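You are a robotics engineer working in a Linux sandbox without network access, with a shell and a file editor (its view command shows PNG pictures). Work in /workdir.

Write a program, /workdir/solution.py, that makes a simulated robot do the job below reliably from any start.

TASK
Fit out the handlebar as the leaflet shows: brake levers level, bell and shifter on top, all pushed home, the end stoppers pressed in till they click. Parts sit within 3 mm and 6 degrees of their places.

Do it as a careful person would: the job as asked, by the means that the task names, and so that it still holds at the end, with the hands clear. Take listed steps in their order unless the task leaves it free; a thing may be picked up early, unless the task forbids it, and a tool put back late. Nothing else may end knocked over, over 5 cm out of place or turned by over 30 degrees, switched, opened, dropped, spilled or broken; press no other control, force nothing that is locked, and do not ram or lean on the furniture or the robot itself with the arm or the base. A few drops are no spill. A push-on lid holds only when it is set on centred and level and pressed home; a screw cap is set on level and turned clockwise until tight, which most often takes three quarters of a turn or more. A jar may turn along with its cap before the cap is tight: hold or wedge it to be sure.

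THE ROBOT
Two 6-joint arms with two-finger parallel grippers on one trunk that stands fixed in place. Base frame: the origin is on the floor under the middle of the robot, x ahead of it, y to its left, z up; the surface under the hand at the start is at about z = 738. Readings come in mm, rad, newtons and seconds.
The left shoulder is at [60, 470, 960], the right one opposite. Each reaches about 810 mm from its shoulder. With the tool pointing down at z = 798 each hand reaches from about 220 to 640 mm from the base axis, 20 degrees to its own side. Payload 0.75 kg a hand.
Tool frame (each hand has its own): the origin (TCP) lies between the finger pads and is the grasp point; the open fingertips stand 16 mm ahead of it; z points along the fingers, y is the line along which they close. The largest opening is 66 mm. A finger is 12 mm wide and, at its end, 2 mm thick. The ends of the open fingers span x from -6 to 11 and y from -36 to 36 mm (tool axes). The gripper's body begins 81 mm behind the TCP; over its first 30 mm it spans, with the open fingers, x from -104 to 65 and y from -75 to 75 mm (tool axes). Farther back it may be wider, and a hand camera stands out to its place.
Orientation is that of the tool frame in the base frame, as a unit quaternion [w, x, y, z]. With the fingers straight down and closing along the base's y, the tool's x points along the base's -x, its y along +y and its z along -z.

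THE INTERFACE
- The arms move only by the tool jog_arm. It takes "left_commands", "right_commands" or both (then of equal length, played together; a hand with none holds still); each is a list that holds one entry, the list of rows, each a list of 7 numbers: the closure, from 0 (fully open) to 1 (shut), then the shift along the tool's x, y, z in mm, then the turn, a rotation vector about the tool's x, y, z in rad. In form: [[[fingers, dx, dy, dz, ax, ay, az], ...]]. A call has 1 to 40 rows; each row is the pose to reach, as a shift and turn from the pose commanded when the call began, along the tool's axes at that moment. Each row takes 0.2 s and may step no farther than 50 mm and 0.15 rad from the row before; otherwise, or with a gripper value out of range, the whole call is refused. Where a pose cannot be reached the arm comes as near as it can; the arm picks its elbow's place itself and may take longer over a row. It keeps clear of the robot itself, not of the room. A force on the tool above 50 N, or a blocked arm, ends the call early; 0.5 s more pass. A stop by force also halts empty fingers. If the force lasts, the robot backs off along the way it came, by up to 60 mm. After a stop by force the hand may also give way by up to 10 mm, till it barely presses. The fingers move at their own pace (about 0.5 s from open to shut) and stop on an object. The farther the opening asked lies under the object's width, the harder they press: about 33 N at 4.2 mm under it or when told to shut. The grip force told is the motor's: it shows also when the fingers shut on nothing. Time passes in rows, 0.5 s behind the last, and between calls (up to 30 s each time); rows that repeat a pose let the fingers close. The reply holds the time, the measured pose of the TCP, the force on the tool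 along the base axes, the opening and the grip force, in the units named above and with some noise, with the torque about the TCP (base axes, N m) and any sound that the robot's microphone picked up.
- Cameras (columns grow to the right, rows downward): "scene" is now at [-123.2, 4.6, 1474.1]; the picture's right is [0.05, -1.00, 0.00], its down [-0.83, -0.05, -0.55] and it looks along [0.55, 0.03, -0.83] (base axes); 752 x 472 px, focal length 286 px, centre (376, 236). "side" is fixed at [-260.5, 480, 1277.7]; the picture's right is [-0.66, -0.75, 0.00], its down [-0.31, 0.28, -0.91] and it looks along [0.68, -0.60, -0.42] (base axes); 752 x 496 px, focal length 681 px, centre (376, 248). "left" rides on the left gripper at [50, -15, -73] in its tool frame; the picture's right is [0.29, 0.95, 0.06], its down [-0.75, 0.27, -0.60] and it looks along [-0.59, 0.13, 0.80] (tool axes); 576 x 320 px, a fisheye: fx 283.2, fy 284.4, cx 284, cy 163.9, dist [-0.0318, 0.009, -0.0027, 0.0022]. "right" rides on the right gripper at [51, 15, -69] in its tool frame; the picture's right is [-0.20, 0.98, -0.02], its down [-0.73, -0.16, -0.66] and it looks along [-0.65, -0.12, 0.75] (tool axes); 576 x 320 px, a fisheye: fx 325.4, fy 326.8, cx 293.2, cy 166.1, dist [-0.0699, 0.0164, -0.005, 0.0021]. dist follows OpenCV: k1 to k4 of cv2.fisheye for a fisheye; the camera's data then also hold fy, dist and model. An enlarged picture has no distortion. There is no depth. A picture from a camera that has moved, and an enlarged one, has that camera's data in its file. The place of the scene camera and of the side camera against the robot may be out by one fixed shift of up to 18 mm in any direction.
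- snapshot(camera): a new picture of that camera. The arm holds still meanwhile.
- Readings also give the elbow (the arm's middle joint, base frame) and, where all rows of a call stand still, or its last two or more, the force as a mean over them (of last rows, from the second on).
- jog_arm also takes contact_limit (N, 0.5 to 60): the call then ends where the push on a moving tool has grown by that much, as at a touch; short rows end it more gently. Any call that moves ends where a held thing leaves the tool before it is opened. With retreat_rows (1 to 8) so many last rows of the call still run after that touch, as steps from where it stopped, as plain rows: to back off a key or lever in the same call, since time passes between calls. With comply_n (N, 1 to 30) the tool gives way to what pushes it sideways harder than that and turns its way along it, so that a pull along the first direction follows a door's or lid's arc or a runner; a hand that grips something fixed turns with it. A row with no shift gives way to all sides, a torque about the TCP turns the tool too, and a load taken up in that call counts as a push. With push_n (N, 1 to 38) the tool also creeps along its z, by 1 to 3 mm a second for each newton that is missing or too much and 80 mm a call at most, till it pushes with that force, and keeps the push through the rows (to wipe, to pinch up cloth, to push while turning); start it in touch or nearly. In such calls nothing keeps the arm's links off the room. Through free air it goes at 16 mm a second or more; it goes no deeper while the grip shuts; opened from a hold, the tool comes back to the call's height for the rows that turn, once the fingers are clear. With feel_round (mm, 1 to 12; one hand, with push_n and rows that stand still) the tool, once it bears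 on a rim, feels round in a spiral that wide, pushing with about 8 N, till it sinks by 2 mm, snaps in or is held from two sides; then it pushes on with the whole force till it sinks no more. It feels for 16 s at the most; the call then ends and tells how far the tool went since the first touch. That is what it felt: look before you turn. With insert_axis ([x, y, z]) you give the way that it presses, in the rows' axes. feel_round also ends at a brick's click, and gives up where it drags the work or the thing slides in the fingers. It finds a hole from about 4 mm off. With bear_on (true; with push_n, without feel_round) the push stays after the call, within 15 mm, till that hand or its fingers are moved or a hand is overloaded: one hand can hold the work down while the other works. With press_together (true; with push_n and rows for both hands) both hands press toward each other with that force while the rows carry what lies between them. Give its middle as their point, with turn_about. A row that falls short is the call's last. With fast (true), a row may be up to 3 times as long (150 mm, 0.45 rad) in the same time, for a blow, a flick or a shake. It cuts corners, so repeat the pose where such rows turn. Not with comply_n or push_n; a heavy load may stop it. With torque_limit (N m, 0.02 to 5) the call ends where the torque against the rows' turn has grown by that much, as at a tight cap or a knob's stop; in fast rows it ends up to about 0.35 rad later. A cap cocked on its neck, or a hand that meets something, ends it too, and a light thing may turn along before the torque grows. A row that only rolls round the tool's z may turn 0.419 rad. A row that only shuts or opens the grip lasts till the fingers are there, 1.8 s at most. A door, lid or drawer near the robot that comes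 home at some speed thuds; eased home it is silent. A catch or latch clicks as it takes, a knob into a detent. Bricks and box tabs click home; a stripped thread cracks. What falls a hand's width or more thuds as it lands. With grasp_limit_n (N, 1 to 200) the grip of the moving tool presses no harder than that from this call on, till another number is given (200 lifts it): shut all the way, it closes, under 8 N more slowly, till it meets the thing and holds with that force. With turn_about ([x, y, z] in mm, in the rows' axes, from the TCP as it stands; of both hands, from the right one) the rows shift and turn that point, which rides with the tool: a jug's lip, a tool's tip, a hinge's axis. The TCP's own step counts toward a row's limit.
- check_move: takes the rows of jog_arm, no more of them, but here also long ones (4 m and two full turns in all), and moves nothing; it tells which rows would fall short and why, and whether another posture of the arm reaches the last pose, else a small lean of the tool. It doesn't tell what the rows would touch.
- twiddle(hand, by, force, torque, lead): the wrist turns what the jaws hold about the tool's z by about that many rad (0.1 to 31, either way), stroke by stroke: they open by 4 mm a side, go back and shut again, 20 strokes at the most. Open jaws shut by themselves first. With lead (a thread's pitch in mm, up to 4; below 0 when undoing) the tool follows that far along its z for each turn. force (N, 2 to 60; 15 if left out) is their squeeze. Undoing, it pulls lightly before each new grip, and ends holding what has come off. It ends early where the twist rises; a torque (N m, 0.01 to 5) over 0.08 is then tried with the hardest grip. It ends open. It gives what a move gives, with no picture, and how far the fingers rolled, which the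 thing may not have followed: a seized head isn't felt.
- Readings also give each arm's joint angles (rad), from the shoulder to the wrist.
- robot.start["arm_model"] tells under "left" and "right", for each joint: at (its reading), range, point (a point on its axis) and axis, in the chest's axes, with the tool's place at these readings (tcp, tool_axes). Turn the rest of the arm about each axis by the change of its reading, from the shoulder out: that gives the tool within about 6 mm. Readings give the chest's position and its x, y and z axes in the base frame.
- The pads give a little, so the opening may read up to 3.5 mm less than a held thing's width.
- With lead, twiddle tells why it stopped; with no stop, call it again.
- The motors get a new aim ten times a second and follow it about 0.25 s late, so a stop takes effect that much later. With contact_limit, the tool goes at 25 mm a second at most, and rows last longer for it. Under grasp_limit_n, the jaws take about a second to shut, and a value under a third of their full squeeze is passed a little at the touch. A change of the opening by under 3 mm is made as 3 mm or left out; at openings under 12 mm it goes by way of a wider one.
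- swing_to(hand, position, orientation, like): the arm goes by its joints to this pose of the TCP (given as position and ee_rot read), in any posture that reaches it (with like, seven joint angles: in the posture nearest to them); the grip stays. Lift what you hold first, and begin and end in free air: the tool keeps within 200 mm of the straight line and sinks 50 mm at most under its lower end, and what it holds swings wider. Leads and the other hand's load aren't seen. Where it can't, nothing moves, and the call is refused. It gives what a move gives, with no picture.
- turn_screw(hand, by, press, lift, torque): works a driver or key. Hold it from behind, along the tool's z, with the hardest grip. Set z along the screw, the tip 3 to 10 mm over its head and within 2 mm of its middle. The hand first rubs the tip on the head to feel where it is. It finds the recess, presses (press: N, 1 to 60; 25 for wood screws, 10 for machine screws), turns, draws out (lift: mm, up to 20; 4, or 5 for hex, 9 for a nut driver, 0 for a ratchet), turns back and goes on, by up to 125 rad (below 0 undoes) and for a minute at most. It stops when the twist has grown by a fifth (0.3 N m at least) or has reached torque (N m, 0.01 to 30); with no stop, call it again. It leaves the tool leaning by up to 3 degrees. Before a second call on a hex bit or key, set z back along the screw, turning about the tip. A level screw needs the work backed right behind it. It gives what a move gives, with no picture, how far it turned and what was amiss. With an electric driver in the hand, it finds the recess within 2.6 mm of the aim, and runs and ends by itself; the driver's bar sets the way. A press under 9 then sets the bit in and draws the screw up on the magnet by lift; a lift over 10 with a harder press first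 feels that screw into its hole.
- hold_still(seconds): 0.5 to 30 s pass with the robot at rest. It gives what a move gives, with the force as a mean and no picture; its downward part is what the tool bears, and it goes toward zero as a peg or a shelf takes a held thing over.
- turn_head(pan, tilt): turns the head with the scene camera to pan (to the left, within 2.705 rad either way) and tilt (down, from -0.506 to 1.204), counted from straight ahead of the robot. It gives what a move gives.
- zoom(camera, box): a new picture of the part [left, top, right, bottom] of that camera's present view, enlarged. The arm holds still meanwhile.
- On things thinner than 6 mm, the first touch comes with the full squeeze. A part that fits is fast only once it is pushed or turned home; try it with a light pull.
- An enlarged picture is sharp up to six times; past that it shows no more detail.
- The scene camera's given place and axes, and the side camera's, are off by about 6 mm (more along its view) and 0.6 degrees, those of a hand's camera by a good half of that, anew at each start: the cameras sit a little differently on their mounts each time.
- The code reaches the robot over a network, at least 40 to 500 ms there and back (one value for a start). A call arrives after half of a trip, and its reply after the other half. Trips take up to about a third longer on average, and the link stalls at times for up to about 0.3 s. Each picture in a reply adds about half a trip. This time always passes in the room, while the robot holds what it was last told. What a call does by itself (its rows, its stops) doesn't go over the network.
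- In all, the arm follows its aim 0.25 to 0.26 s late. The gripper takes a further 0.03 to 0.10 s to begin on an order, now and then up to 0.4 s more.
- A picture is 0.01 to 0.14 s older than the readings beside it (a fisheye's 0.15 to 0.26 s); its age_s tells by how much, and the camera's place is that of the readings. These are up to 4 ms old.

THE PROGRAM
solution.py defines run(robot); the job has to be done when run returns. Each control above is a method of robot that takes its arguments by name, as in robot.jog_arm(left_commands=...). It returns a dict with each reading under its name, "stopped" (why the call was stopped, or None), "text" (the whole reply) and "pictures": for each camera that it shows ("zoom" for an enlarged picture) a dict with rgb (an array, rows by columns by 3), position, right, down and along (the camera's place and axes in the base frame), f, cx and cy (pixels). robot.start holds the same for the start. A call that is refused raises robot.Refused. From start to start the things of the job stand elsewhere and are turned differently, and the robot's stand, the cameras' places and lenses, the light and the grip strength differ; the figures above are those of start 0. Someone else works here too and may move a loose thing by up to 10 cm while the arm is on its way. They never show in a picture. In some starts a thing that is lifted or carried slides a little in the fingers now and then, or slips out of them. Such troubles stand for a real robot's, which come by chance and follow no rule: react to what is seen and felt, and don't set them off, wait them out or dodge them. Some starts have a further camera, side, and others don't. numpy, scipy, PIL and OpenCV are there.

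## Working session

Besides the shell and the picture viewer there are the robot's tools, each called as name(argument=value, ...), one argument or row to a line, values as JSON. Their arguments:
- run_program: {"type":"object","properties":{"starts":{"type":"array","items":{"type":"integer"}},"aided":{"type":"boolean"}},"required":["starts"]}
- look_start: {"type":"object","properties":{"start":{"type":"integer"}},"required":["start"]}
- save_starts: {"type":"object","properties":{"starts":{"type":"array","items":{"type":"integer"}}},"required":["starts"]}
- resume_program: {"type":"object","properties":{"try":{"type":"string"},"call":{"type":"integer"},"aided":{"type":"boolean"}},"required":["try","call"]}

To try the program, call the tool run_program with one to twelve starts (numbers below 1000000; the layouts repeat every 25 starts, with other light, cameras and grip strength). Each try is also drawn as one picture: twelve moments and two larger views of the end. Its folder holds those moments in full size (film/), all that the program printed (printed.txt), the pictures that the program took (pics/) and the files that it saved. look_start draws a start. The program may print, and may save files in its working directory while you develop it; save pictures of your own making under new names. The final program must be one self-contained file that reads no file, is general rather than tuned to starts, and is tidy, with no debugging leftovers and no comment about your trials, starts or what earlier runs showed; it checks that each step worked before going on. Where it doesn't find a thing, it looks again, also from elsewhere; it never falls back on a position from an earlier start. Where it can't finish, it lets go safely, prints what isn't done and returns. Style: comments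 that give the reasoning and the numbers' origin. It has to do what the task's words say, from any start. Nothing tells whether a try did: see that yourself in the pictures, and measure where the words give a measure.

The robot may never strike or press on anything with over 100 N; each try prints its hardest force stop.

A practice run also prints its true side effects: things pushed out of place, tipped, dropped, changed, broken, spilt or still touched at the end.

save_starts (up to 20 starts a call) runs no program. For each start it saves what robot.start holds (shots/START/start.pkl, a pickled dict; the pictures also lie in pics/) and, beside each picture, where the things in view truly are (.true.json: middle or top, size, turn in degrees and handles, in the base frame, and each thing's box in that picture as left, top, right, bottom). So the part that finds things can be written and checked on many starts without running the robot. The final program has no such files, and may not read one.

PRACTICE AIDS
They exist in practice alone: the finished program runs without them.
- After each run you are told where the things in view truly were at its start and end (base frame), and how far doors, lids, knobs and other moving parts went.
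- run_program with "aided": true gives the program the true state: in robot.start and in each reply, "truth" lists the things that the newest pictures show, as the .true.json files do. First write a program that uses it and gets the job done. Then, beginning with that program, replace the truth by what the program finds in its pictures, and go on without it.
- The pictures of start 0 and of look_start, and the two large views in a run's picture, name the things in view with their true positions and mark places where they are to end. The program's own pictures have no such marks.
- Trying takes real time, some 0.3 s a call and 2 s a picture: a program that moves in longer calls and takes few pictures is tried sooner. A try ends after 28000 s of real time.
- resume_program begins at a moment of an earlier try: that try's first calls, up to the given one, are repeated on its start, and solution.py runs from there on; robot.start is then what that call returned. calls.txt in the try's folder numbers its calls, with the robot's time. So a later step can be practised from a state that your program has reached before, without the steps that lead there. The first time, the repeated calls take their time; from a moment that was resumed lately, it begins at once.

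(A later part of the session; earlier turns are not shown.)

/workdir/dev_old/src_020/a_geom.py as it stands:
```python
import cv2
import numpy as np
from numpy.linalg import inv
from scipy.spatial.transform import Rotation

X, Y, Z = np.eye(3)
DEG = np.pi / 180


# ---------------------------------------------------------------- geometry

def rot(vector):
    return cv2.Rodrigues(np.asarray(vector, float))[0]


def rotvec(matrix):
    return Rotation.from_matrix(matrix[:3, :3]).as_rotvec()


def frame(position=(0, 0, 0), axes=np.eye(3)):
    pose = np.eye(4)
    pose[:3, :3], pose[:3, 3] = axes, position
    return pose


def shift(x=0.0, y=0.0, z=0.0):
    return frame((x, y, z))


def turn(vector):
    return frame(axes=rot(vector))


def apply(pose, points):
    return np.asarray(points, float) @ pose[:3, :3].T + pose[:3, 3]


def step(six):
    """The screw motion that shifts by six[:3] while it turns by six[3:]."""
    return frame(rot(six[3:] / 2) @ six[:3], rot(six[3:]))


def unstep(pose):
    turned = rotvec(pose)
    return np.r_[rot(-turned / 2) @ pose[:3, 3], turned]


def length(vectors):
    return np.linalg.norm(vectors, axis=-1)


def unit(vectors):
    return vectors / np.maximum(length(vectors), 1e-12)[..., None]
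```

View /workdir/v/o1.png

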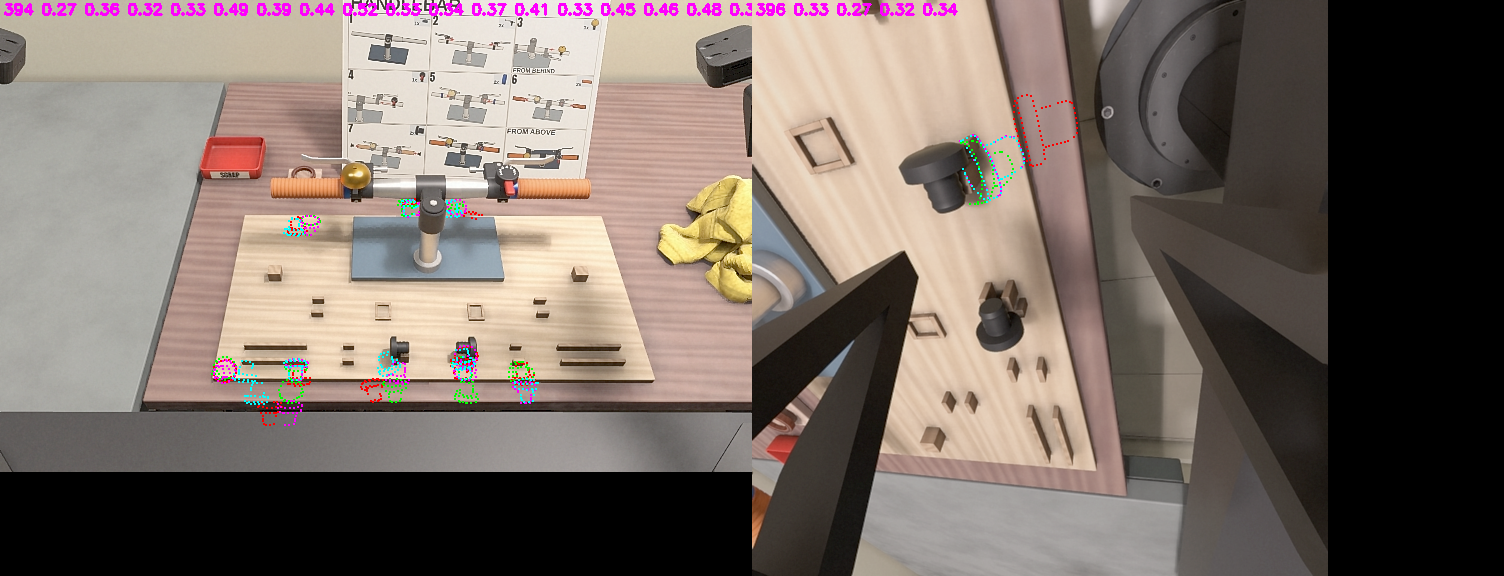

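```bash
cd /workdir && wc -l src/*.py && cat src/a_geom.py src/b_mesh.py src/c_kit.py
```

```text
   60 src/a_geom.py
  115 src/b_mesh.py
   89 src/c_kit.py
  195 src/d_fit.py
  312 src/e_arm.py
  148 src/f_part.py
  548 src/g_job.py
 1467 total
import re
from collections import Counter
from contextlib import suppress
from itertools import product

import cv2
import numpy as np
from numpy.linalg import inv
from scipy.spatial import cKDTree
from scipy.spatial.transform import Rotation

X, Y, Z = np.eye(3)
DEG = np.pi / 180


# ---------------------------------------------------------------- geometry

def rot(vector):
    return cv2.Rodrigues(np.asarray(vector, float))[0]


def rotvec(matrix):
    return Rotation.from_matrix(matrix[:3, :3]).as_rotvec()


def frame(position=(0, 0, 0), axes=np.eye(3)):
    pose = np.eye(4)
    pose[:3, :3], pose[:3, 3] = axes, position
    return pose


def shift(x=0.0, y=0.0, z=0.0):
    return frame((x, y, z))


def turn(vector):
    return frame(axes=rot(vector))


def apply(pose, points):
    return np.asarray(points, float) @ pose[:3, :3].T + pose[:3, 3]


def step(six):
    """The screw motion that shifts by six[:3] while it turns by six[3:]."""
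    return frame(rot(six[3:] / 2) @ six[:3], rot(six[3:]))


def unstep(pose):
    turned = rotvec(pose)
    return np.r_[rot(-turned / 2) @ pose[:3, 3], turned]


def length(vectors):
    return np.linalg.norm(vectors, axis=-1)


def unit(vectors):
    return vectors / np.maximum(length(vectors), 1e-12)[..., None]


# ------------------------------------------------------------------ shapes
# A skin is a grid of points, rings by corners, closed round each ring.

def lathe(centre, axis, profile, corners=40):
    """Skin of a turned body; the profile runs (place along the axis, radius) up its outside."""
    axis = unit(np.asarray(axis, float))
    across = unit(np.cross(axis, X if abs(axis[0]) < 0.9 else Z))
    angle = np.arange(corners) * 2 * np.pi / corners
    spokes = np.outer(np.cos(angle), across) + np.outer(np.sin(angle), np.cross(axis, across))
    return np.array([centre + along * axis + radius * spokes for along, radius in profile])


def rod(centre, axis, start, end, radius, corners=24):
    return lathe(centre, axis, [(start, 0), (start, radius), (end, radius), (end, 0)], corners)


def block(low, high, rounding):
    """Skin of a box with rounded edges: a ball whose eight octants are drawn apart."""
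    low, high = np.add(low, rounding), np.subtract(high, rounding)
    quarter = np.linspace(0, np.pi / 2, 5)
    posts = [(high[0], high[1]), (low[0], high[1]), (low[0], low[1]), (high[0], low[1])]
    rings = [[(x + rounding * np.cos(up) * np.cos(a + k * np.pi / 2),
               y + rounding * np.cos(up) * np.sin(a + k * np.pi / 2), z + rounding * np.sin(up))
              for k, (x, y) in enumerate(posts) for a in quarter]
             for z, ups in ((low[2], quarter - np.pi / 2), (high[2], quarter)) for up in ups]
    return capped(rings)


def capped(rings):
    rings = np.asarray(rings, float)
    ends = np.broadcast_to(rings[[0, -1]].mean(1, keepdims=True), (2,) + rings.shape[1:])
    return np.concatenate([ends[:1], rings, ends[1:]])


def blade(path, half_width, half_height):
    """Skin of an oval rod bent along a path in the x-y plane."""
    path = np.c_[path, np.zeros(len(path))]
    runs = unit(np.diff(path, axis=0))
    ways = unit(np.r_[runs[:1], runs] + np.r_[runs, runs[-1:]])
    angle = np.arange(20) * np.pi / 10
    return capped([point + np.outer(np.cos(angle), half_width * np.cross(Z, way))
                   + np.outer(np.sin(angle), half_height * Z) for point, way in zip(path, ways)])


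def mirrored(skins):
    return [skin[:, ::-1] * [1, -1, 1] for skin in skins]


def strewn(quads):
    """Points all over these faces, one to 5 square mm."""
    area = np.cumsum(length(np.cross(quads[:, 2] - quads[:, 0], quads[:, 3] - quads[:, 1])) / 2)
    a, b, c, d = quads[np.searchsorted(area, np.arange(0, area[-1], 5))].transpose(1, 0, 2)
    u, v = np.random.default_rng(0).random((2, len(a), 1))
    return (1 - v) * (a + u * (b - a)) + v * (d + u * (c - d))


class Shape:
    """Skins joined into one rigid thing, with what is needed to draw its outline from anywhere."""

    def __init__(self, skins):
        points, quads, edges, sides, owner = [], [], [], [], []
        for number, skin in enumerate(skins):
            rings, corners = skin.shape[:2]
            at = sum(map(len, points)) + np.arange(rings * corners).reshape(rings, corners)
            face = sum(map(len, quads)) + np.arange((rings - 1) * corners).reshape(-1, corners)
            onward = np.roll(at, -1, 1)
            points.append(skin.reshape(-1, 3))
            quads.append(np.stack([at[:-1], onward[:-1], onward[1:], at[1:]], -1).reshape(-1, 4))
            for ends, faces in (((at[1:-1], onward[1:-1]), (face[:-1], face[1:])),
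                                ((at[:-1], at[1:]), (np.roll(face, 1, 1), face))):
                edges.append(np.stack(ends, -1).reshape(-1, 2))
                sides.append(np.stack(faces, -1).reshape(-1, 2))
                owner.append(np.full(len(edges[-1]), number))
        self.points, self.quads = np.concatenate(points), np.concatenate(quads)
        self.middle = (self.points.min(0) + self.points.max(0)) / 2
        self.radius = length(self.points - self.middle).max()
        corner = self.points[self.quads]
        self.normals = unit(np.cross(corner[:, 2] - corner[:, 0], corner[:, 3] - corner[:, 1]))
        self.levels = np.sum(self.normals * corner.mean(1), 1)
        self.cloud = strewn(corner)
        edges, sides = np.concatenate(edges), np.concatenate(sides)
        real = (length(self.normals[sides]).min(1) > 0.5) & (
            length(np.diff(self.points[edges], axis=1)[:, 0]) > 1e-3)
        self.edges, self.sides, self.owner = edges[real], sides[real], np.concatenate(owner)[real]
        # A fold of over 35 degrees shows as a step in the shading.
        self.sharp = np.prod(self.normals[self.sides], axis=1).sum(1) < np.cos(35 * DEG)

    def facing(self, pose):
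        """Which faces are turned to the camera; pose is the shape's in the camera's frame."""
        return self.normals @ inv(pose)[:3, 3] > self.levels + 1e-9

    def hides(self, pose, points, slack):
        """Which of these points (camera frame) lie more than slack behind the shape."""
        hidden = np.zeros(len(points), bool)
        near = np.flatnonzero(length(np.cross(unit(points), apply(pose, self.middle))) < 1.1 * self.radius)
        if not len(near):
            return hidden
        points, front = points[near], self.facing(pose)
        corner = apply(pose, self.points)[self.quads[front]]
        normal = self.normals[front] @ pose[:3, :3].T
        ahead = corner[..., 2].min(1) > 1
        flat = corner[..., :2] / np.maximum(corner[..., 2:], 1)
        low = np.where(ahead[:, None], flat.min(1), -np.inf).astype(np.float32)
        high = np.where(ahead[:, None], flat.max(1), np.inf).astype(np.float32)
        u, v = (points[:, :2] / points[:, 2:]).astype(np.float32).T[..., None]
        ray, face = np.nonzero((u > low[:, 0]) & (u < high[:, 0]) & (v > low[:, 1]) & (v < high[:, 1]))
        walls = np.cross(corner, np.roll(corner, -1, 1))
        inside = (np.einsum('nkj,nj->nk', walls[face], points[ray]) <= 1e-9).all(1)
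        ray, face = ray[inside], face[inside]
        reach = np.sum(normal * corner.mean(1), 1)[face] / np.minimum(
            np.sum(normal[face] * unit(points[ray]), 1), -1e-9)
        hidden[near[ray[reach < length(points[ray]) - slack]]] = True
        return hidden



# The kit, measured in pictures. It comes a few percent larger or smaller as a whole, so it is
# given in its own millimetres, in which the board is 310 by 620. The kit's frame lies in the
# middle of the board's top, x away from the robot, y to the left. A part's frame lies in the
# middle of its ring (the stopper's under its head), turned as it sits on the bar's left half.

ORIGIN = np.zeros(3)
BAR = np.array([95.3, 0, 125.8])
BAR_END, BAR_SHOULDER, BAR_RADIUS = 238.4, 85.1, 11.1


def ring(width):
    half = [(0, 11.42), (1 - width / 2, 11.42), (-width / 2, 12.4), (-width / 2, 15.45)]
    return lathe(ORIGIN, Y, half + [(-along, radius) for along, radius in half[::-1]])


def stand_skins():
    tube = [(22, 15.9), (44, 15.9), (BAR_SHOULDER, 13.25), (BAR_SHOULDER, BAR_RADIUS), (150, BAR_RADIUS),
            (200, BAR_RADIUS), (BAR_END - 1.35, BAR_RADIUS), (BAR_END, 10.3), (BAR_END, 9.25), (150, 9.25)]
    post = [(14.4, 22), (29.7, 22), (29.7, 14.3), (105.8, 14.3), (105.8, 19.4), (145, 19.4), (145, 16),
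            (149.2, 16), (149.2, 0)]
    return [block((10, -119.7, 0), (140, 119.7, 14.4), 1.5), lathe(40.1 * X, Z, post),
            block((52, -14, 111.8), (83, 14, 139.8), 3), rod(BAR, Y, -22, 22, 20.5, 40),
            lathe(BAR, Y, tube), lathe(BAR, -Y, tube)]


def cradle_skins():
    """The blocks on the board in which the parts lie ready."""
    rails = [(-120, 10, 181, 269, 15), (-120, 10, 112, 127, 15), (-120, 10, 50, 57, 15), (-120, 6, 35, 46, 20),
             (-40, 10, 160, 177, 15)]
    left = [block((x + offset, y0, 0), (x + offset + 4, y1, top), 0.2)
            for x, gap, y0, y1, top in rails for offset in (-gap - 4, gap)]
    left += [block((-59, 58, 0), (-30, 82, 5), 0.2), block((13, 231, 0), (28, 249, 20), 0.2)]
    return left + mirrored(left)


def ground(points):
    """The height of the board, or beside it of the table, under each point."""
    return np.where((abs(points[..., :2]) < (155, 310)).all(-1), 0, -12.4)


def lever_skins():
    return [ring(17.9), block((13.5, -8.5, -7.8), (49.5, 8.5, 7.8), 2),
            block((30.5, 5.6, -7.7), (53.6, 21.7, 7.7), 3),
            lathe(41 * X, Y, [(-30, 0), (-30, 5), (-21, 5), (-21, 3), (-8.5, 3)], 20),
            blade([(44, 18.6), (60.2, 33.9), (60, 86.5), (68.8, 104.6)], 2.5, 6)]


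def footed_ring():
    return [ring(15.8), block((-11, -8.4, -22), (11, 8.4, -13.5), 1)]


def bell_skins():
    dome = [(20.9, 0), (20.9, 22.45), (27.6, 22.45), (35.6, 19.3), (41.3, 10.8), (44.1, 3), (44.1, 0)]
    return footed_ring() + [lathe(ORIGIN, Z, dome), block((-31, -4, 17), (-8, 4, 20.5), 1)]


def shifter_skins():
    dial = [(19.1, 0), (19.1, 17), (32.4, 17), (33.45, 16.55), (33.9, 15.5), (33.9, 0)]
    return footed_ring() + [lathe(ORIGIN, Z, dial), block((-39.9, -5.9, 23.3), (-12, 5.9, 30.8), 2.5)]


def grip_skins():
    half = [(0, 11.6), (-54.1, 11.6), (-54.1, 15.2), (-51.9, 15.6), (-17, 15.6)]
    return [lathe(ORIGIN, Y, half + [(-along, radius) for along, radius in half[::-1]])]


def stopper_skins():
    barbs = [(crest + along, radius) for crest in (-15, -10, -5) for along, radius in ((0, 8.8), (2.5, 8.45))]
    head = [(0, 8.45), (0, 15.5), (7.05, 15.5), (9.6, 9.3), (9.7, 0)]
    return [lathe(ORIGIN, Y, [(-18, 0), (-18, 7.35)] + barbs + head)]


def finger_skins(sections):
    """One shut finger in true mm and tool axes, from sections (z, x from, x to, y from, y to)."""
    return [capped([[(x1, y1, z), (x0, y1, z), (x0, y0, z), (x1, y0, z)] for z, x0, x1, y0, y1 in sections])]


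BOARD = block((-155, -310, -0.6), (155, 310, 0), 0.25)
CRADLES = Shape(cradle_skins())
FINGER_TIP = [(-26, -17.8, 14.9, 3.95, 20), (16, -3.2, 7, 0, 0.1)]
FINGER_ROOT = [(-81, -24, 20, 8, 28), (-56, -29, 26, 6.5, 27), (-44, -25, 28, 5.4, 26), (-35, -21.5, 26, 4.6, 25),
               (-30, -19.7, 17.5, 4.1, 23)]
FINGERS = {1: Shape(finger_skins(FINGER_ROOT + FINGER_TIP)),
           -1: Shape(mirrored(finger_skins(FINGER_ROOT + FINGER_TIP)))}
# The room that the whole hand takes, in the same terms: body, camera, fingers.
HAND = np.array([(-78, -110, 72, -99, 60), (-77, -30, 72, -99, 30), (-57, -30, 72, -99, 30), (-56, -29, 27, 6, 26),
                 (-26, -17, 14, 4, 20), (14.5, -2.5, 6.3, 0, 0)])
```

```bash
cd /workdir && cat src/d_fit.py
```

```text
# ------------------------------------------------------- fitting to pictures

GOOD_FIT, FAIR_FIT, POOR_FIT = 0.66, 0.5, 0.38


class View:
    """An enlarged, and so undistorted, picture with its colour gradients."""

    def __init__(self, picture, scale=1.0):
        self.picture = picture
        self.rgb = cv2.resize(picture['rgb'], None, fx=scale, fy=scale, interpolation=cv2.INTER_AREA)
        self.f = scale * picture['f']
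        self.centre = scale * np.array([picture['cx'], picture['cy']]) - 0.5
        self.size = np.array(self.rgb.shape[1::-1])
        # The root evens out the contrast of edges in dark and in bright parts.
        tone = cv2.GaussianBlur(16 * np.sqrt(self.rgb.astype(np.float32) + 8), (0, 0), 0.9)
        self.slopes = [cv2.Sobel(tone, cv2.CV_32F, 1 - k, k, scale=1 / 8) for k in (0, 1)]

    def project(self, points):
        return self.centre + self.f * points[..., :2] / np.maximum(points[..., 2:], 1e-3)

    def shows(self, pixels, margin=3):
        return ((pixels > margin) & (pixels < self.size - 1 - margin)).all(-1)

    def contrast(self, pixels, normals):
        """Strength of an edge that runs square to each normal, at its row of pixels."""
        nu, nv = normals.T.astype(np.float32)[..., None, None]
        tangents = normals[:, None, ::-1] * [-1, 1]
        du, dv = (sum(cv2.remap(slope, (pixels + k * tangents).astype(np.float32), None, cv2.INTER_LINEAR)
                      for k in (-1.5, 0, 1.5)) / 3 for slope in self.slopes)
        return np.maximum(length(du * nu + dv * nv) - 1.5 * length(dv * nu - du * nv), 0)


class Outline:
    """Evenly spaced points on those edges of a shape that a view should show."""

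    def __init__(self, view, shape, pose, screens=(), spacing=5.0):
        self.view = view
        front = shape.facing(pose)[shape.sides]
        rim = front[:, 0] != front[:, 1]
        chosen = np.flatnonzero(rim | (shape.sharp & front[:, 0]))
        ends = apply(pose, shape.points)[shape.edges[chosen]]
        span = view.f * length(np.diff(unit(ends), axis=1)[:, 0]) / spacing
        total = np.cumsum(span)
        marks = np.arange(0.5, total[-1])
        index = np.searchsorted(total, marks)
        share = 1 - (total[index] - marks) / span[index]
        edge = chosen[index]
        first, second = shape.points[shape.edges[edge]].transpose(1, 0, 2)
        points = first + share[:, None] * (second - first)
        seen = apply(pose, points)
        keep = np.flatnonzero((seen[:, 2] > 10) & view.shows(view.project(seen)))
        keep = keep[~shape.hides(pose, seen[keep], 0.4)]
        for screen, place in screens:
            keep = keep[~screen.hides(place, seen[keep], 0.4)]
        self.edge, self.share, self.points = edge[keep], share[keep], points[keep]
        self.rim, self.owner = rim[self.edge], shape.owner[self.edge]
        # The plane through the lens and an edge gives the edge's normal in the picture.
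        plane = np.cross(seen[keep], (second - first)[keep] @ pose[:3, :3].T)
        outward = shape.normals[shape.sides[self.edge]].sum(1) @ pose[:3, :3].T
        self.normals = unit(plane[:, :2] * np.where(np.sum(plane * outward, 1) < 0, -1, 1)[:, None])
        self.pixels = view.project(seen[keep])
        self.weight = np.where(self.rim, 1.0, 0.5)

    def search(self, reach):
        """Notes, along each point's normal, the strongest few edges within reach pixels."""
        steps = np.arange(-reach - 1, reach + 2.0)
        strength = self.view.contrast(self.pixels[:, None] + steps[:, None] * self.normals[:, None],
                                      self.normals)
        before, here, after = strength[:, :-2], strength[:, 1:-1], strength[:, 2:]
        peak = np.where((here > before) & (here >= after), here, 0)
        place = steps[1:-1] + 0.5 * (after - before) / np.maximum(2 * here - before - after, 1e-6)
        best = np.argsort(-peak, axis=1)[:, :4]
        peak = np.take_along_axis(peak, best, 1)
        self.offsets = np.where(peak > 0, np.take_along_axis(place, best, 1), 1e3)
        # Grain gives slopes of about 1; a real edge has several times that.
        self.belief = peak ** 2 / (peak ** 2 + 2.5 ** 2) * np.sqrt(peak / (peak[:, :1] + 1e-6))

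    def match(self, pose, blur):
        """Each point's miss in pixels, and the trust in it."""
        moved = np.sum((self.view.project(apply(pose, self.points)) - self.pixels) * self.normals, 1)
        misses = self.offsets - moved[:, None]
        odds = self.belief * np.exp(-0.5 * np.minimum((misses / blur) ** 2, 60))
        return np.sum(odds * misses, 1) / (odds.sum(1) + 1e-12), odds.max(1)

    def slopes(self, pose):
        """By how many pixels a step of the pose moves each point along its normal."""
        seen = apply(pose, self.points)
        pull = np.c_[self.normals, -np.sum(self.normals * seen[:, :2], 1) / seen[:, 2]]
        pull = (pull * (self.view.f / seen[:, 2:])) @ pose[:3, :3]
        return np.c_[pull, np.cross(self.points, pull)]


class Fit:
    """A fitted pose, its scatter, and the share and number of outline points that lie on edges."""

    def __init__(self, pose, scatter, score=0.0, count=0):
        self.pose, self.scatter, self.score, self.count = pose, scatter, score, count
        # By chance alone up to a third of the points lie on edges. Going by the count beyond that, and
        # not by the share, a fit gains nothing by hiding a faint part of the shape.
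        self.merit = count * (1 - 0.33 / max(score, 0.01))


def scatter_of(mm, degrees):
    """Covariance of a pose that is unsure by so much along and about its three axes."""
    return np.diag(np.r_[np.ones(3) * mm, np.ones(3) * degrees * DEG] ** 2)


def fit(view, shape, prior, scatter, screens=(), start=None, blurs=(6, 3, 1.5, 1)):
    """Moves a shape (poses in the camera's frame) till its outline lies on the view's edges.

    scatter tells how far it may be off the prior. Edges attract from blur pixels away, less at
    each stage; screens are other shapes, with their poses, that may hide some of it.
    """
    pose = prior if start is None else start
    stiffness = inv(scatter)
    for blur in blurs:
        outline = Outline(view, shape, pose, screens, 4 + blur)
        if len(outline.points) < 8:
            return Fit(prior, scatter)
        outline.search(int(2.5 * blur + 2))
        for _ in range(7):
            (miss, trust), slope = outline.match(pose, blur), outline.slopes(pose)
            # Neighbouring points err alike, so each counts for a quarter of a measurement.
            weighted = slope.T * (outline.weight * trust / (trust + 0.2) / (2 * blur) ** 2)
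            information = weighted @ slope + stiffness
            pull = weighted @ miss + stiffness @ unstep(inv(pose) @ prior)
            pose = pose @ step(np.linalg.solve(information, pull))
    return Fit(pose, inv(information), np.average(trust, weights=outline.weight), outline.weight @ trust)


def best_fit(view, shape, prior, scatter, screens=()):
    """The best of several fits, the more the less sure the prior is: one may catch wrong edges."""
    outline = Outline(view, shape, prior, screens, 10)
    if len(outline.points) < 8:
        return Fit(prior, scatter)
    slope = outline.slopes(prior)
    tries = int(min(2 + np.mean(np.sum(slope @ scatter * slope, 1)) / 15, 24))
    draws = np.random.default_rng(0).normal(size=(tries, 6)) @ np.linalg.cholesky(scatter).T
    best = fit(view, shape, prior, scatter, screens, prior, (4, 2))
    for draw in draws:
        best = max(best, fit(view, shape, prior, scatter, screens, prior @ step(draw), (10, 5, 2)), key=merit)
    # A round body fits at any angle, so the best fit is also tried turned.
    for draw in draws[:12]:
        best = max(best, fit(view, shape, prior, scatter, screens, best.pose @ turn(1.5 * draw[3:]), (6, 2)), key=merit)
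    return fit(view, shape, prior, scatter, screens, best.pose, (2, 1.3, 1))


def merit(found):
    return found.merit


def sweep(view, camera, shape, poses, reach, most=4):
    """Shifts each pose over a level grid, reach mm each way, and gives the likeliest places."""
    found = []
    for pose in poses:
        seen = inv(camera) @ pose
        outline = Outline(view, shape, seen, (), 2.5)
        if len(outline.points) < 8:
            continue
        some = slice(None, None, 1 + len(outline.points) // 200)
        steps = np.arange(-reach, reach, 1.5 * length(seen[:3, 3]) / view.f)
        shifts = np.stack(np.meshgrid(steps, steps, 0), -1).reshape(-1, 3)
        pixels = view.project(apply(seen, outline.points[some])[:, None] + shifts @ camera[:3, :3])
        strength = view.contrast(pixels, outline.normals[some])
        votes = np.average(strength / (strength + 4), 0, outline.weight[some])
        found.append(((votes.max() - 0.2) * np.sqrt(outline.weight.sum()), frame(shifts[votes.argmax()]) @ pose))
    return [pose for _, pose in sorted(found, key=lambda vote: -vote[0])[:most]]


def recognise(view, camera, shape, poses, reach, screens):
    """The best fit near any of these poses; the sweep is made where the shape is 45 pixels across."""
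    seen = apply(inv(camera) @ poses[0], shape.middle)
    coarse = View(view.picture, min(1, 22 / min(shape.radius, 50) * length(seen) / view.f))
    guesses = [inv(camera) @ guess for guess in sweep(coarse, camera, shape, poses, reach, 50)]
    blur = 1.5 * view.f / coarse.f
    rough = [fit(view, shape, guess, scatter_of(6, 12), screens, None, (blur, blur / 2, 1.5)) for guess in guesses]
    fine = [best_fit(view, shape, found.pose, scatter_of(3, 8), screens) for found in sorted(rough, key=merit)[-4:]]
    return max(fine, key=merit, default=Fit(np.eye(4), np.eye(6)))


def blots(view, camera, known):
    """Where, about 12 mm over the board, things stand out from their surroundings and are not known."""
    pixel = view.f / length(camera[:3, 3])
    odd = length(view.rgb - cv2.medianBlur(view.rgb, int(80 * pixel) | 1).astype(np.float32))
    explained = np.zeros(odd.shape, np.uint8)
    pixels = view.project(apply(inv(camera), known))
    columns, rows = pixels[view.shows(pixels)].round().astype(int).T
    explained[rows, columns] = 1
    odd *= 1 - cv2.dilate(explained, np.ones((int(9 * pixel),) * 2))
    odd = cv2.GaussianBlur(np.minimum(odd / np.percentile(view.rgb, 80), 1), (0, 0), 9 * pixel)
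    rows, columns = np.nonzero((odd == cv2.dilate(odd, np.ones((int(50 * pixel),) * 2))) & (odd > 0.2))
    rays = np.c_[np.c_[columns, rows] - view.centre, np.full(len(rows), view.f)] @ camera[:3, :3].T
    return camera[:3, 3] + rays * (12 - camera[2, 3]) / np.minimum(rays[:, 2:], -1)
```

```bash
cd /workdir && cat src/e_arm.py
```

```text
# -------------------------------------------------------------------- arms

JOINTS = [0, 1, 3, 4, 5, 6]             # the readings' third joint is a dummy
JOINT_AXES = (Z, Y, Y, Z, Y, Z)
FINGERTIPS = shift(1.9, 0, 16)          # the point between the fingers' ends, from the TCP
WIDEST = 66.0
TRUNK_EDGE = (160, 870)                 # x and z; check_move keeps the wrist's axis up to 72 mm from it
# What stands between an arm's readings and the hand's true place in the kit. REST is whatever
# the others leave unexplained, about half a millimetre; it holds only near where it was seen.
ZEROS, SAG, MOUNT, KIT, SLID, REST, SIZE = (*(slice(k, k + 6) for k in range(0, 36, 6)), 36)
STATES = SIZE + 1
REST_SCATTER = scatter_of(0.5, 0.2)
STIFFNESS = np.array([155, 265, 227, 72, 80, 15]) * 1e3


class Trouble(Exception):
    """A step that did not work."""


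def picture_pose(picture):
    axes = np.transpose([picture['right'], picture['down'], picture['along']])
    return frame(picture['position'], Rotation.from_matrix(axes).as_matrix())


def scaled(pose, factor):
    return frame(pose[:3, 3] * factor, pose[:3, :3])


def blend(first, second, share):
    turned = first[:3, :3] @ rot(share * rotvec(inv(first) @ second))
    return frame(first[:3, 3] + share * (second[:3, 3] - first[:3, 3]), turned)


class Arm:
    """One arm, steered by where its fingertips truly are in the kit's frame.

    Two things are learnt as it works: from its camera, how the true pose differs from the
    readings; from the readings, how far each joint stays behind its command.
    """

    def __init__(self, robot, name, side, heard):
        self.robot, self.name, self.side = robot, name, side
        start = robot.start
        model = start['arm_model'][name]
        points = np.array(model['point'] + [model['tcp']])[[1, 3, 5, 7]]
        self.shoulder = points[0] + start['chest position']
        self.links = length(np.diff(points, axis=0))
        self.heard = heard
        self.read(start)
        self.aim, self.opening = self.q, WIDEST
        senses = np.sign(np.sum(self.chain(self.q)[1][3:].T * np.array(model['axis'])[JOINTS], 1))
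        travel = np.array(model['range'])[JOINTS].T - np.array(model['at'])[JOINTS]
        self.low, self.high = np.sort(self.q + senses * travel, axis=0)
        self.lens = start['pictures'][name]
        self.bracket = inv(self.reading) @ picture_pose(self.lens)
        self.begin(np.eye(4))

    def begin(self, kit):
        """Forgets all it has learnt, and starts from a rough pose of the kit in the base frame."""
        self.kit = kit
        self.errors = np.zeros(STATES)
        self.errors[SAG], self.errors[SIZE] = [0, 0, 0.003, 0.004, 0, 0], 0.96
        self.doubt = np.diag(np.r_[0.015, 0.015, 0.02, 0.05, 0.04, 0.06, 0, 0.0015, 0.002, 0.004, 0.006, 0,
                                   3.5, 3.5, 3.5, 0.007, 0.007, 0.007, 18, 18, 18, 0.004, 0.004, 0.015,
                                   np.zeros(6), np.sqrt(np.diag(REST_SCATTER)), 0.03] ** 2)
        # A joint comes to rest droop plus or minus play (rad) short of its command.
        self.lags = np.array([[0, -25, -6, 0, 0, 0], [3, 20, 5, 4, 4, 5.5]]).T / 1e3
        self.lag_doubt = np.array([np.diag([0.005, 0.25 * play]) ** 2 for play in self.lags[:, 1]])

    # Kinematics. Joint angles count from an arm that points straight up.

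    def chain(self, q):
        """The TCP's pose in the base frame, and its Jacobian."""
        pose, places, axes = frame(self.shoulder), [], []
        upper, fore, hand = self.links
        for angle, axis, link in zip(q, JOINT_AXES, (0, upper, fore, 0, hand, 0)):
            places.append(pose[:3, 3])
            axes.append(pose[:3, :3] @ axis)
            pose = pose @ turn(angle * axis) @ shift(z=link)
        return pose, np.c_[np.cross(axes, pose[:3, 3] - places), axes].T

    def angles(self, pose):
        """The joint angles for a pose of the TCP; beyond its reach the elbow is straight."""
        upper, fore, hand = self.links
        wrist = apply(pose, -hand * Z) - self.shoulder
        bend = np.arccos(np.clip((wrist @ wrist - upper ** 2 - fore ** 2) / (2 * upper * fore), -1, 1))
        lean = np.arccos(unit(wrist)[2]) - np.arctan2(fore * np.sin(bend), upper + fore * np.cos(bend))
        heading = np.arctan2(wrist[1], wrist[0])
        rest = rot(-(lean + bend) * Y) @ rot(-heading * Z) @ pose[:3, :3]
        return np.array([heading, lean, bend, np.arctan2(rest[1, 2], rest[0, 2]),
                         np.arccos(np.clip(rest[2, 2], -1, 1)), np.arctan2(rest[2, 1], -rest[2, 0])])

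    def bending(self, q, errors):
        """True less read angles: wrong zeros, and sag by the lever of the hand's weight."""
        pose, jacobian = self.chain(q)
        levers = (jacobian[:3].T + np.cross(jacobian[3:].T, -130 * pose[:3, 2]))[:, 2] / -100
        return errors[ZEROS] + errors[SAG] * levers

    def place(self, on_tool, q, errors):
        tool = self.chain(q + self.bending(q, errors))[0] @ step(errors[REST])
        return step(errors[SLID]) @ scaled(inv(self.kit @ step(errors[KIT])) @ tool @ on_tool, 1 / errors[SIZE])

    def board(self):
        return step(self.errors[SLID])

    def hand(self, q=None):
        return self.place(FINGERTIPS, self.q if q is None else q, self.errors)

    def camera(self, errors=None):
        errors = self.errors if errors is None else errors
        return self.place(self.bracket @ step(errors[MOUNT]), self.q, errors)

    def solve(self, hand):
        """The readings at which the hand truly has this pose."""
        tips = self.kit @ step(self.errors[KIT]) @ scaled(inv(self.board()) @ hand, self.errors[SIZE])
        q = self.angles(tips @ inv(step(self.errors[REST]) @ FINGERTIPS))
        return q - self.bending(q, self.errors)

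    def ease(self, hand):
        """1 for a pose well clear of joint stops, a straight elbow or wrist and the trunk, 0 at any of them."""
        q = self.solve(hand)
        stops = min((q - self.low).min(), (self.high - q).min())
        wrist = apply(self.chain(q)[0], np.outer(range(-220, -70, 20), Z))
        room = length(np.maximum(wrist[:, [0, 2]] - TRUNK_EDGE, 0)).min() - 72
        return min(1, q[2] / 0.9, q[4] / 0.5, stops / 0.15, room / 20)

    def hits(self, hand, points, width, opening):
        """Whether the hand meets the ground or any of these points, as it shuts from opening to width."""
        tool = scaled(hand, self.errors[SIZE]) @ inv(FINGERTIPS)
        corners = apply(tool, [(x, way * (y + opening / 2), z) for z, *xs, _, y in HAND for x in xs for way in (1, -1)])
        if (corners[:, 2] < ground(corners)).any():
            return True
        x, y, z = apply(inv(tool), points * self.errors[SIZE]).T
        x0, x1, y0, y1 = (np.interp(z, HAND[:, 0], bounds) for bounds in HAND.T[1:])
        return ((z < HAND[-1, 0]) & (x > x0) & (x < x1) & (abs(y) > y0 + width / 2) & (abs(y) < y1 + opening / 2)).any()

    # Moving.

    def read(self, reply):
        w, *xyz = reply[self.name + '_ee_rot']
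        self.reading = frame(reply[self.name + '_position'], Rotation.from_quat([*xyz, w]).as_matrix())
        self.q = self.angles(self.reading)
        self.width = reply[self.name + '_grip_width']
        self.reply = reply

    def ask(self, control, **arguments):
        try:
            reply = getattr(self.robot, control)(**arguments)
        except self.robot.Refused as refusal:
            raise Trouble(f'the robot refused: {refusal}') from refusal
        for sounds in re.findall(r'heard:(.*)', reply['text']):
            self.heard.update(re.findall(r'snap|thud', sounds.replace('click', 'snap')))
        return reply

    def follow(self, reply):
        before = self.reading
        self.read(reply)
        moved = unstep(inv(before) @ self.reading)
        fading = np.ones(STATES)
        fading[REST] = kept = np.exp(-length(moved[:3]) / 150 - length(moved[3:]) / 0.6)
        self.errors *= fading
        self.doubt *= np.outer(fading, fading)
        self.doubt[REST, REST] += (1 - kept ** 2) * REST_SCATTER

    def swing(self, pose):
        """Goes through free air to a pose of the TCP in the base frame, which also resets the command."""
        x, y, z, w = Rotation.from_matrix(pose[:3, :3]).as_quat().tolist()
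        self.follow(self.ask('swing_to', hand=self.name, position=pose[:3, 3].tolist(), orientation=[w, x, y, z]))
        self.aim = self.angles(pose)

    def lag_terms(self, q, ways):
        """The shoulder's droop and friction grow with the reach; the other joints' stay."""
        load = np.ones(6)
        load[1] = length((self.chain(q)[0][:3, 3] - self.shoulder)[:2]) / 500
        return np.c_[load, load * np.clip(ways / 0.001, -1, 1)]

    def send(self, aims, **options):
        """Plays joint commands as rows."""
        fine = [self.aim]
        for aim in aims:
            last = fine[-1]
            hop = unstep(inv(self.chain(last)[0]) @ self.chain(aim)[0])
            count = 1 + int(max(length(hop[:3]) / 44, length(hop[3:]) / 0.13, abs(aim - last).max() / 0.2))
            fine += list(np.linspace(last, aim, count + 1)[1:])
        for first in range(1, len(fine), 40):
            batch = fine[first:first + 40]
            moves = [inv(self.chain(self.aim)[0]) @ self.chain(aim)[0] for aim in batch]
            rows = [np.r_[1 - self.opening / WIDEST, move[:3, 3], rotvec(move)].tolist() for move in moves]
            self.follow(self.ask('jog_arm', **{self.name + '_commands': [rows]}, **options))
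            self.aim = batch[-1]
            if self.reply['stopped']:
                # Till the next swing, the command is known only roughly.
                self.aim = self.q + self.lag(self.q, self.aim - self.q)
                raise Trouble(self.reply['stopped'])

    def lag(self, q, ways):
        return np.sum(self.lag_terms(q, ways) * self.lags, 1)

    def play(self, path, free=True):
        """Leads the joints through a list of postures, each command ahead by that joint's lag.

        In free air the miss at the end corrects the lags.
        """
        aims, last = [], self.q
        for q in path:
            terms, lag = self.lag_terms(q, q - last), self.lag(q, q - last)
            aims += [q + lag] if aims else [last + lag, q + lag]
            last = q
        self.send(aims + 2 * aims[-1:])
        if (free or self.miss(self.hand(last)) < 3.5) and self.ease(self.hand(last)) > 0.25:
            for joint in np.flatnonzero(abs(terms[:, 1]) >= terms[:, 0]):
                doubt = self.lag_doubt[joint] + np.diag([0.0012, 0.0002]) ** 2
                gain = doubt @ terms[joint] / (terms[joint] @ doubt @ terms[joint] + 0.0025 ** 2)
                self.lags[joint] += gain * np.clip(last[joint] - self.q[joint], -0.02, 0.02)
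                self.lag_doubt[joint] = doubt - np.outer(gain, terms[joint] @ doubt)

    def bear(self, hand, force):
        """Presses with a force (N) at a pose, by winding the joints' springs up past their friction."""
        q = self.solve(hand)
        ways = self.solve(frame(unit(force)) @ hand) - q
        slopes = self.chain(q)[1][:3]
        aim = q + self.lag(q, ways) + slopes.T @ unit(slopes @ ways) * length(force) / STIFFNESS
        self.send([*np.linspace(self.aim, aim, 4)[1:], aim, aim])

    def line(self, start, goal, stride):
        hop = unstep(inv(start) @ goal)
        count = 1 + int(max(length(hop[:3]) / stride, length(hop[3:]) / 0.1))
        return [self.solve(blend(start, goal, (k + 1) / count)) for k in range(count)]

    def move(self, goal, stride=15, **how):
        self.play(self.line(self.hand(), goal, stride), **how)

    def travel(self, *goals):
        """Long moves: the fingertips go straight, and the wrist turns joint by joint, never flipping."""
        path, start = [self.q], self.hand()
        for goal in goals:
            first, last = path[-1], self.solve(goal)
            count = 1 + int(max(length((goal - start)[:3, 3]) / 35, abs(last - first).max() / 0.1))
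            for share in np.arange(1, count + 1) / count:
                turned = self.hand(first + share * (last - first))[:3, :3]
                path.append(self.solve(frame(blend(start, goal, share)[:3, 3], turned)))
            start = goal
        self.play(path[1:])

    def miss(self, goal):
        return length((self.hand() - goal)[:3, 3])

    def settle(self, goal, within=0.7, **how):
        for _ in range(4):
            if self.miss(goal) > within:
                self.move(goal, **how)

    def fingers(self, opening, **options):
        self.opening = opening
        self.send([self.aim] * 3, **options)

    # Seeing.

    def finger_screens(self):
        """The fingers and their poses in the camera's frame, shrunk or grown to the kit's measure."""
        tool = np.diag([1 / self.errors[SIZE]] * 3 + [1]) @ inv(self.bracket @ step(self.errors[MOUNT]))
        return [(finger, tool @ shift(y=way * self.width / 2)) for way, finger in FINGERS.items()]

    def view(self, target, angle):
        """A picture that reaches angle (rad) to all sides of a point in the kit."""
        x, y, z = apply(inv(self.camera()), target)
        bent = self.lens['f'] * np.arctan2(np.hypot(x, y), z) / max(np.hypot(x, y), 1e-6)
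        size = np.array(self.lens['rgb'].shape[1::-1])
        half = np.minimum(self.lens['f'] * angle, size / 2)
        middle = np.clip([self.lens['cx'] + bent * x, self.lens['cy'] + bent * y], half, size - half)
        box = np.r_[middle - half, middle + half].round().tolist()
        return View(self.ask('zoom', camera=self.name, box=box)['pictures']['zoom'])

    def learn(self, view, shape, expected, screens=(), slides=(0,)):
        """Fits a shape whose pose in the camera is expected(errors), and corrects the errors by it.

        slides are ever larger guesses (mm) at how far the stand has slid, tried till one fits well.
        """
        def slopes(errors):
            back = inv(expected(errors))
            return np.transpose([unstep(back @ expected(errors + nudge)) * 1e4 for nudge in np.eye(STATES) / 1e4])

        slope, floor, best = slopes(self.errors), scatter_of(0.05, 0.02), POOR_FIT
        for mm in slides:
            widened = self.doubt.copy()
            widened[SLID, SLID] += scatter_of((mm, mm, 0), (0, 0, mm / 4))
            trial = best_fit(view, shape, expected(self.errors), slope @ widened @ slope.T + floor, screens)
            if trial.score > best:
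                found, doubt, best = trial, widened, trial.score + 0.04
            if best > GOOD_FIT:
                break
        if best == POOR_FIT:
            return False
        change = np.zeros(STATES)
        for _ in range(3):
            gain = doubt @ slope.T @ inv(slope @ doubt @ slope.T + floor)
            change = gain @ (unstep(inv(expected(self.errors + change)) @ found.pose) + slope @ change)
            remains = np.eye(STATES) - gain @ slope
            slope = slopes(self.errors + change)
        self.errors += change
        self.doubt = remains @ doubt @ remains.T + gain @ (found.scatter + floor) @ gain.T
        return True

    def learn_place(self, view, shape, screens, slides=(0,)):
        return self.learn(view, shape, lambda errors: inv(self.camera(errors)), screens, slides)

    def learn_bracket(self, view):
        """The open fingers in the picture tell how the camera truly sits on the hand."""
        tip = [skin[1:] + self.width / 2 * Y for skin in finger_skins(FINGER_TIP)]
        return self.learn(view, Shape(tip + mirrored(tip)), lambda errors: inv(self.bracket @ step(errors[MOUNT])))
```

```bash
cd /workdir && cat src/f_part.py
```

```text
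# ------------------------------------------------------------------- parts

def sided(pose, side):
    """A pose on the left half, or its mirror image for side -1."""
    mirror = np.diag([1, side, 1, 1])
    return mirror @ pose @ mirror


def leaning(back, out=0.0, spin=0.0):
    """A left hand that points down with its camera outboard, spun, then leant outboard and back."""
    down = frame(axes=np.transpose([Y, X, -Z]))
    return turn(-back * DEG * Y) @ turn(-out * DEG * X) @ turn(spin * DEG * Z) @ down


def on_bar(side, y, back=0.0):
    return frame(BAR + side * y * Y) @ turn(-back * DEG * Y)


def roll(pose):
    """By how many degrees a pose is rolled back about the bar."""
    return np.arctan2(pose[2, 0], pose[0, 0]) / DEG


class Grasp:
    """The hand's pose in a part's frame, the width of what it pinches, and how far it opens before."""

    def __init__(self, pose, width, opening, cost=0.0):
        self.pose, self.width, self.opening, self.cost = pose, width, opening, cost
        self.off_axis = length(pose[[0, 2], 3]) > BAR_RADIUS


class Part:
    """A part of the kit. Its pose is in the board's frame, in the hand's or, on the bar, in the stand's.

    front is how far it reaches inward from its origin, home the origin's final place along the bar.
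    With the grasps it can be mounted; the handles serve only to lay it right.
    """

    def __init__(self, kind, side, skins, cradle, front, home, grasps, handles):
        self.kind, self.side, self.front, self.home = kind, side, front, home
        self.name = f"{'left' if side > 0 else 'right'} {kind}"
        self.skins = skins if side > 0 else mirrored(skins)
        self.shape = Shape(self.skins)
        self.centre = self.shape.cloud.mean(0)
        self.pose = self.cradle = sided(cradle, side)
        self.grasps, self.handles = ([Grasp(sided(g.pose, side), g.width, g.opening, g.cost) for g in some]
                                     for some in (grasps, handles))
        self.round = kind in ('collar', 'grip', 'stopper')
        self.latches = kind not in ('collar', 'grip')
        # The turns that leave it looking the same.
        self.twins = [turn(spin * DEG * Y) @ turn(flip * np.pi * Z)
                      for spin in range(0, 360 if self.round else 1, 10) for flip in range(2 - self.latches)]
        self.holder = self.grasp = None
        self.threaded = self.mounted = self.lost = self.sought = False
        self.back = 0

    def place(self, arm):
        """The pose in the stand's frame, as far as that arm knows it."""
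        if self.holder:
            return self.holder.hand() @ self.pose
        return self.pose if self.threaded else arm.board() @ self.pose

    def middle(self, arm):
        return apply(self.place(arm), self.centre)

    def leave(self):
        """Notes that the hand no longer holds it."""
        arm = self.holder
        self.pose = self.on_axis() if self.threaded else inv(arm.board()) @ self.place(arm)
        self.holder = None

    def seat(self):
        return on_bar(self.side, self.home)

    def hand_for(self, y):
        """Where the hand has to be for the held part to sit on the bar at y."""
        return on_bar(self.side, y, self.back) @ inv(self.pose)

    def along(self):
        return self.side * self.place(self.holder)[1, 3]

    def on_axis(self):
        """The held part's pose once the bar has drawn it onto its axis.

        Pinched off the axis, it pivots between the fingers; within some 6 mm of it, it just shifts.
        """
        place, pinch = self.place(self.holder), self.holder.hand()[:3, 3]
        was, now = (pinch - place[:3, 3]) * [1, 0, 1], (pinch - BAR) * [1, 0, 1]
        pivot = 0 if self.round else np.cross(now, was)[1] / (was @ now + 6 ** 2)
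        return on_bar(self.side, self.along(), roll(place) + pivot / DEG)

    def askew(self):
        return 0 if self.round else abs(roll(self.on_axis() if self.holder else self.pose))

    def grounded(self, pose, x, y):
        """That pose, shifted so that the part's middle is over x, y and its lowest point on the ground."""
        middle = apply(pose, self.centre)
        lowest = apply(pose, self.shape.points)[:, 2].min()
        return shift(x - middle[0], y - middle[1], ground(np.array([x, y])) - lowest) @ pose

    def attitudes(self):
        """All ways in which it may lie or lean: a lever face up or down, other parts anyhow."""
        if self.kind == 'lever':
            tilts = [turn(pitch * DEG * Y) @ turn((face + cant) * DEG * X)
                     for face, cant, pitch in product((0, 180), (-16, 0, 16), (-5, 12, 28))]
        else:
            tilts = [turn(cant * X) @ turn(spin * Y) for cant in np.radians(np.linspace(-90, 90, 9))
                     for spin in np.linspace(0, 2 * np.pi, 1 if self.round else 1 + int(14 * np.cos(cant)), False)]
        return [turn(yaw * DEG * Z) @ tilt
                for tilt in tilts for yaw in range(0, 360, 8 if self.shape.radius > 55 else 20)]


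def leaflet_order():
    def across(y, depth, opening, *leans):
        """Across a ring, with the fingertips depth past its axis."""
        return [Grasp(shift(y=y) @ leaning(back, out) @ shift(z=depth), 32, opening) for back, out in leans]

    def over_top(height, width, opening):
        """On the dome or dial, closing along the bar, so that a finger pushes it and not friction."""
        return [Grasp(shift(z=height) @ turn(-spin * DEG * Z) @ leaning(back, 0, 90) @ shift(z=7), width, opening)
                for spin, back in ((0, 30), (0, 40), (15, 40), (15, 48), (15, 55))]

    def all_round(body, width, stride=15):
        """From every side across a body that is round about its z; deep grasps hold better."""
        return [Grasp(body @ turn(spin * DEG * Z) @ turn(lean * DEG * Y) @ shift(z=depth), width, width + 12, cost)
                for spin in range(0, 360, stride) for lean in np.arange(0, 360, 7.5)
                for depth, cost in ((6, 0), (2.5, 0.25))]

    hoop = turn(np.pi / 2 * X)
    # Across its ring, a lever slides in the fingers at 0.4 times their squeeze. The grasp between
    # ring and hinge pushes harder, but it has only 2 mm of room and takes 6 cm more reach.
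    by_body = Grasp(shift(28, 0, 3) @ leaning(40, 0, 90), 18.5, 32, 1.5)
    lever = (lever_skins(), frame((-36.7, 165.6, 30.3), rot(np.radians([18.5, 22.5, 0]))), 9, 94.2,
             across(2, 4, 38, (50, 0), (50, 10), (50, -8), (50, 20)) + [by_body],
             all_round(hoop, 32) + all_round(shift(23), 19, 180))
    bell = (bell_skins(), shift(-45, 70, 21.7), 8, 111.2, over_top(26.5, 45, 62),
            all_round(shift(z=24), 45) + all_round(hoop, 32))
    shifter = (shifter_skins(), shift(-45, 70, 21.7), 8, 111.2, over_top(27.5, 34.5, 50),
               all_round(shift(z=26), 34.5) + all_round(hoop, 32))
    collar = ([ring(9.85)], shift(-120, 120, 26.6), 5, 124.7, across(8, 8, 46, (0, 31)), all_round(hoop, 32))
    grip = (grip_skins(), shift(-120, 225, 26.6), 54, 183.3, across(-10, 8, 48, (0, 10), (0, 0)), all_round(hoop, 32))
    stopper = (stopper_skins(), shift(-120, 49, 26.5), 18, 238.1, across(8, 7, 46, (0, 25)),
               all_round(shift(y=3.5) @ hoop, 32))
    return [Part(kind, side, *figures) for kind, figures, sides in (
        ('lever', lever, (1, -1)), ('bell', bell, (1,)), ('shifter', shifter, (-1,)),
        ('collar', collar, (1, -1)), ('grip', grip, (1, -1)), ('stopper', stopper, (1, -1))) for side in sides]
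```

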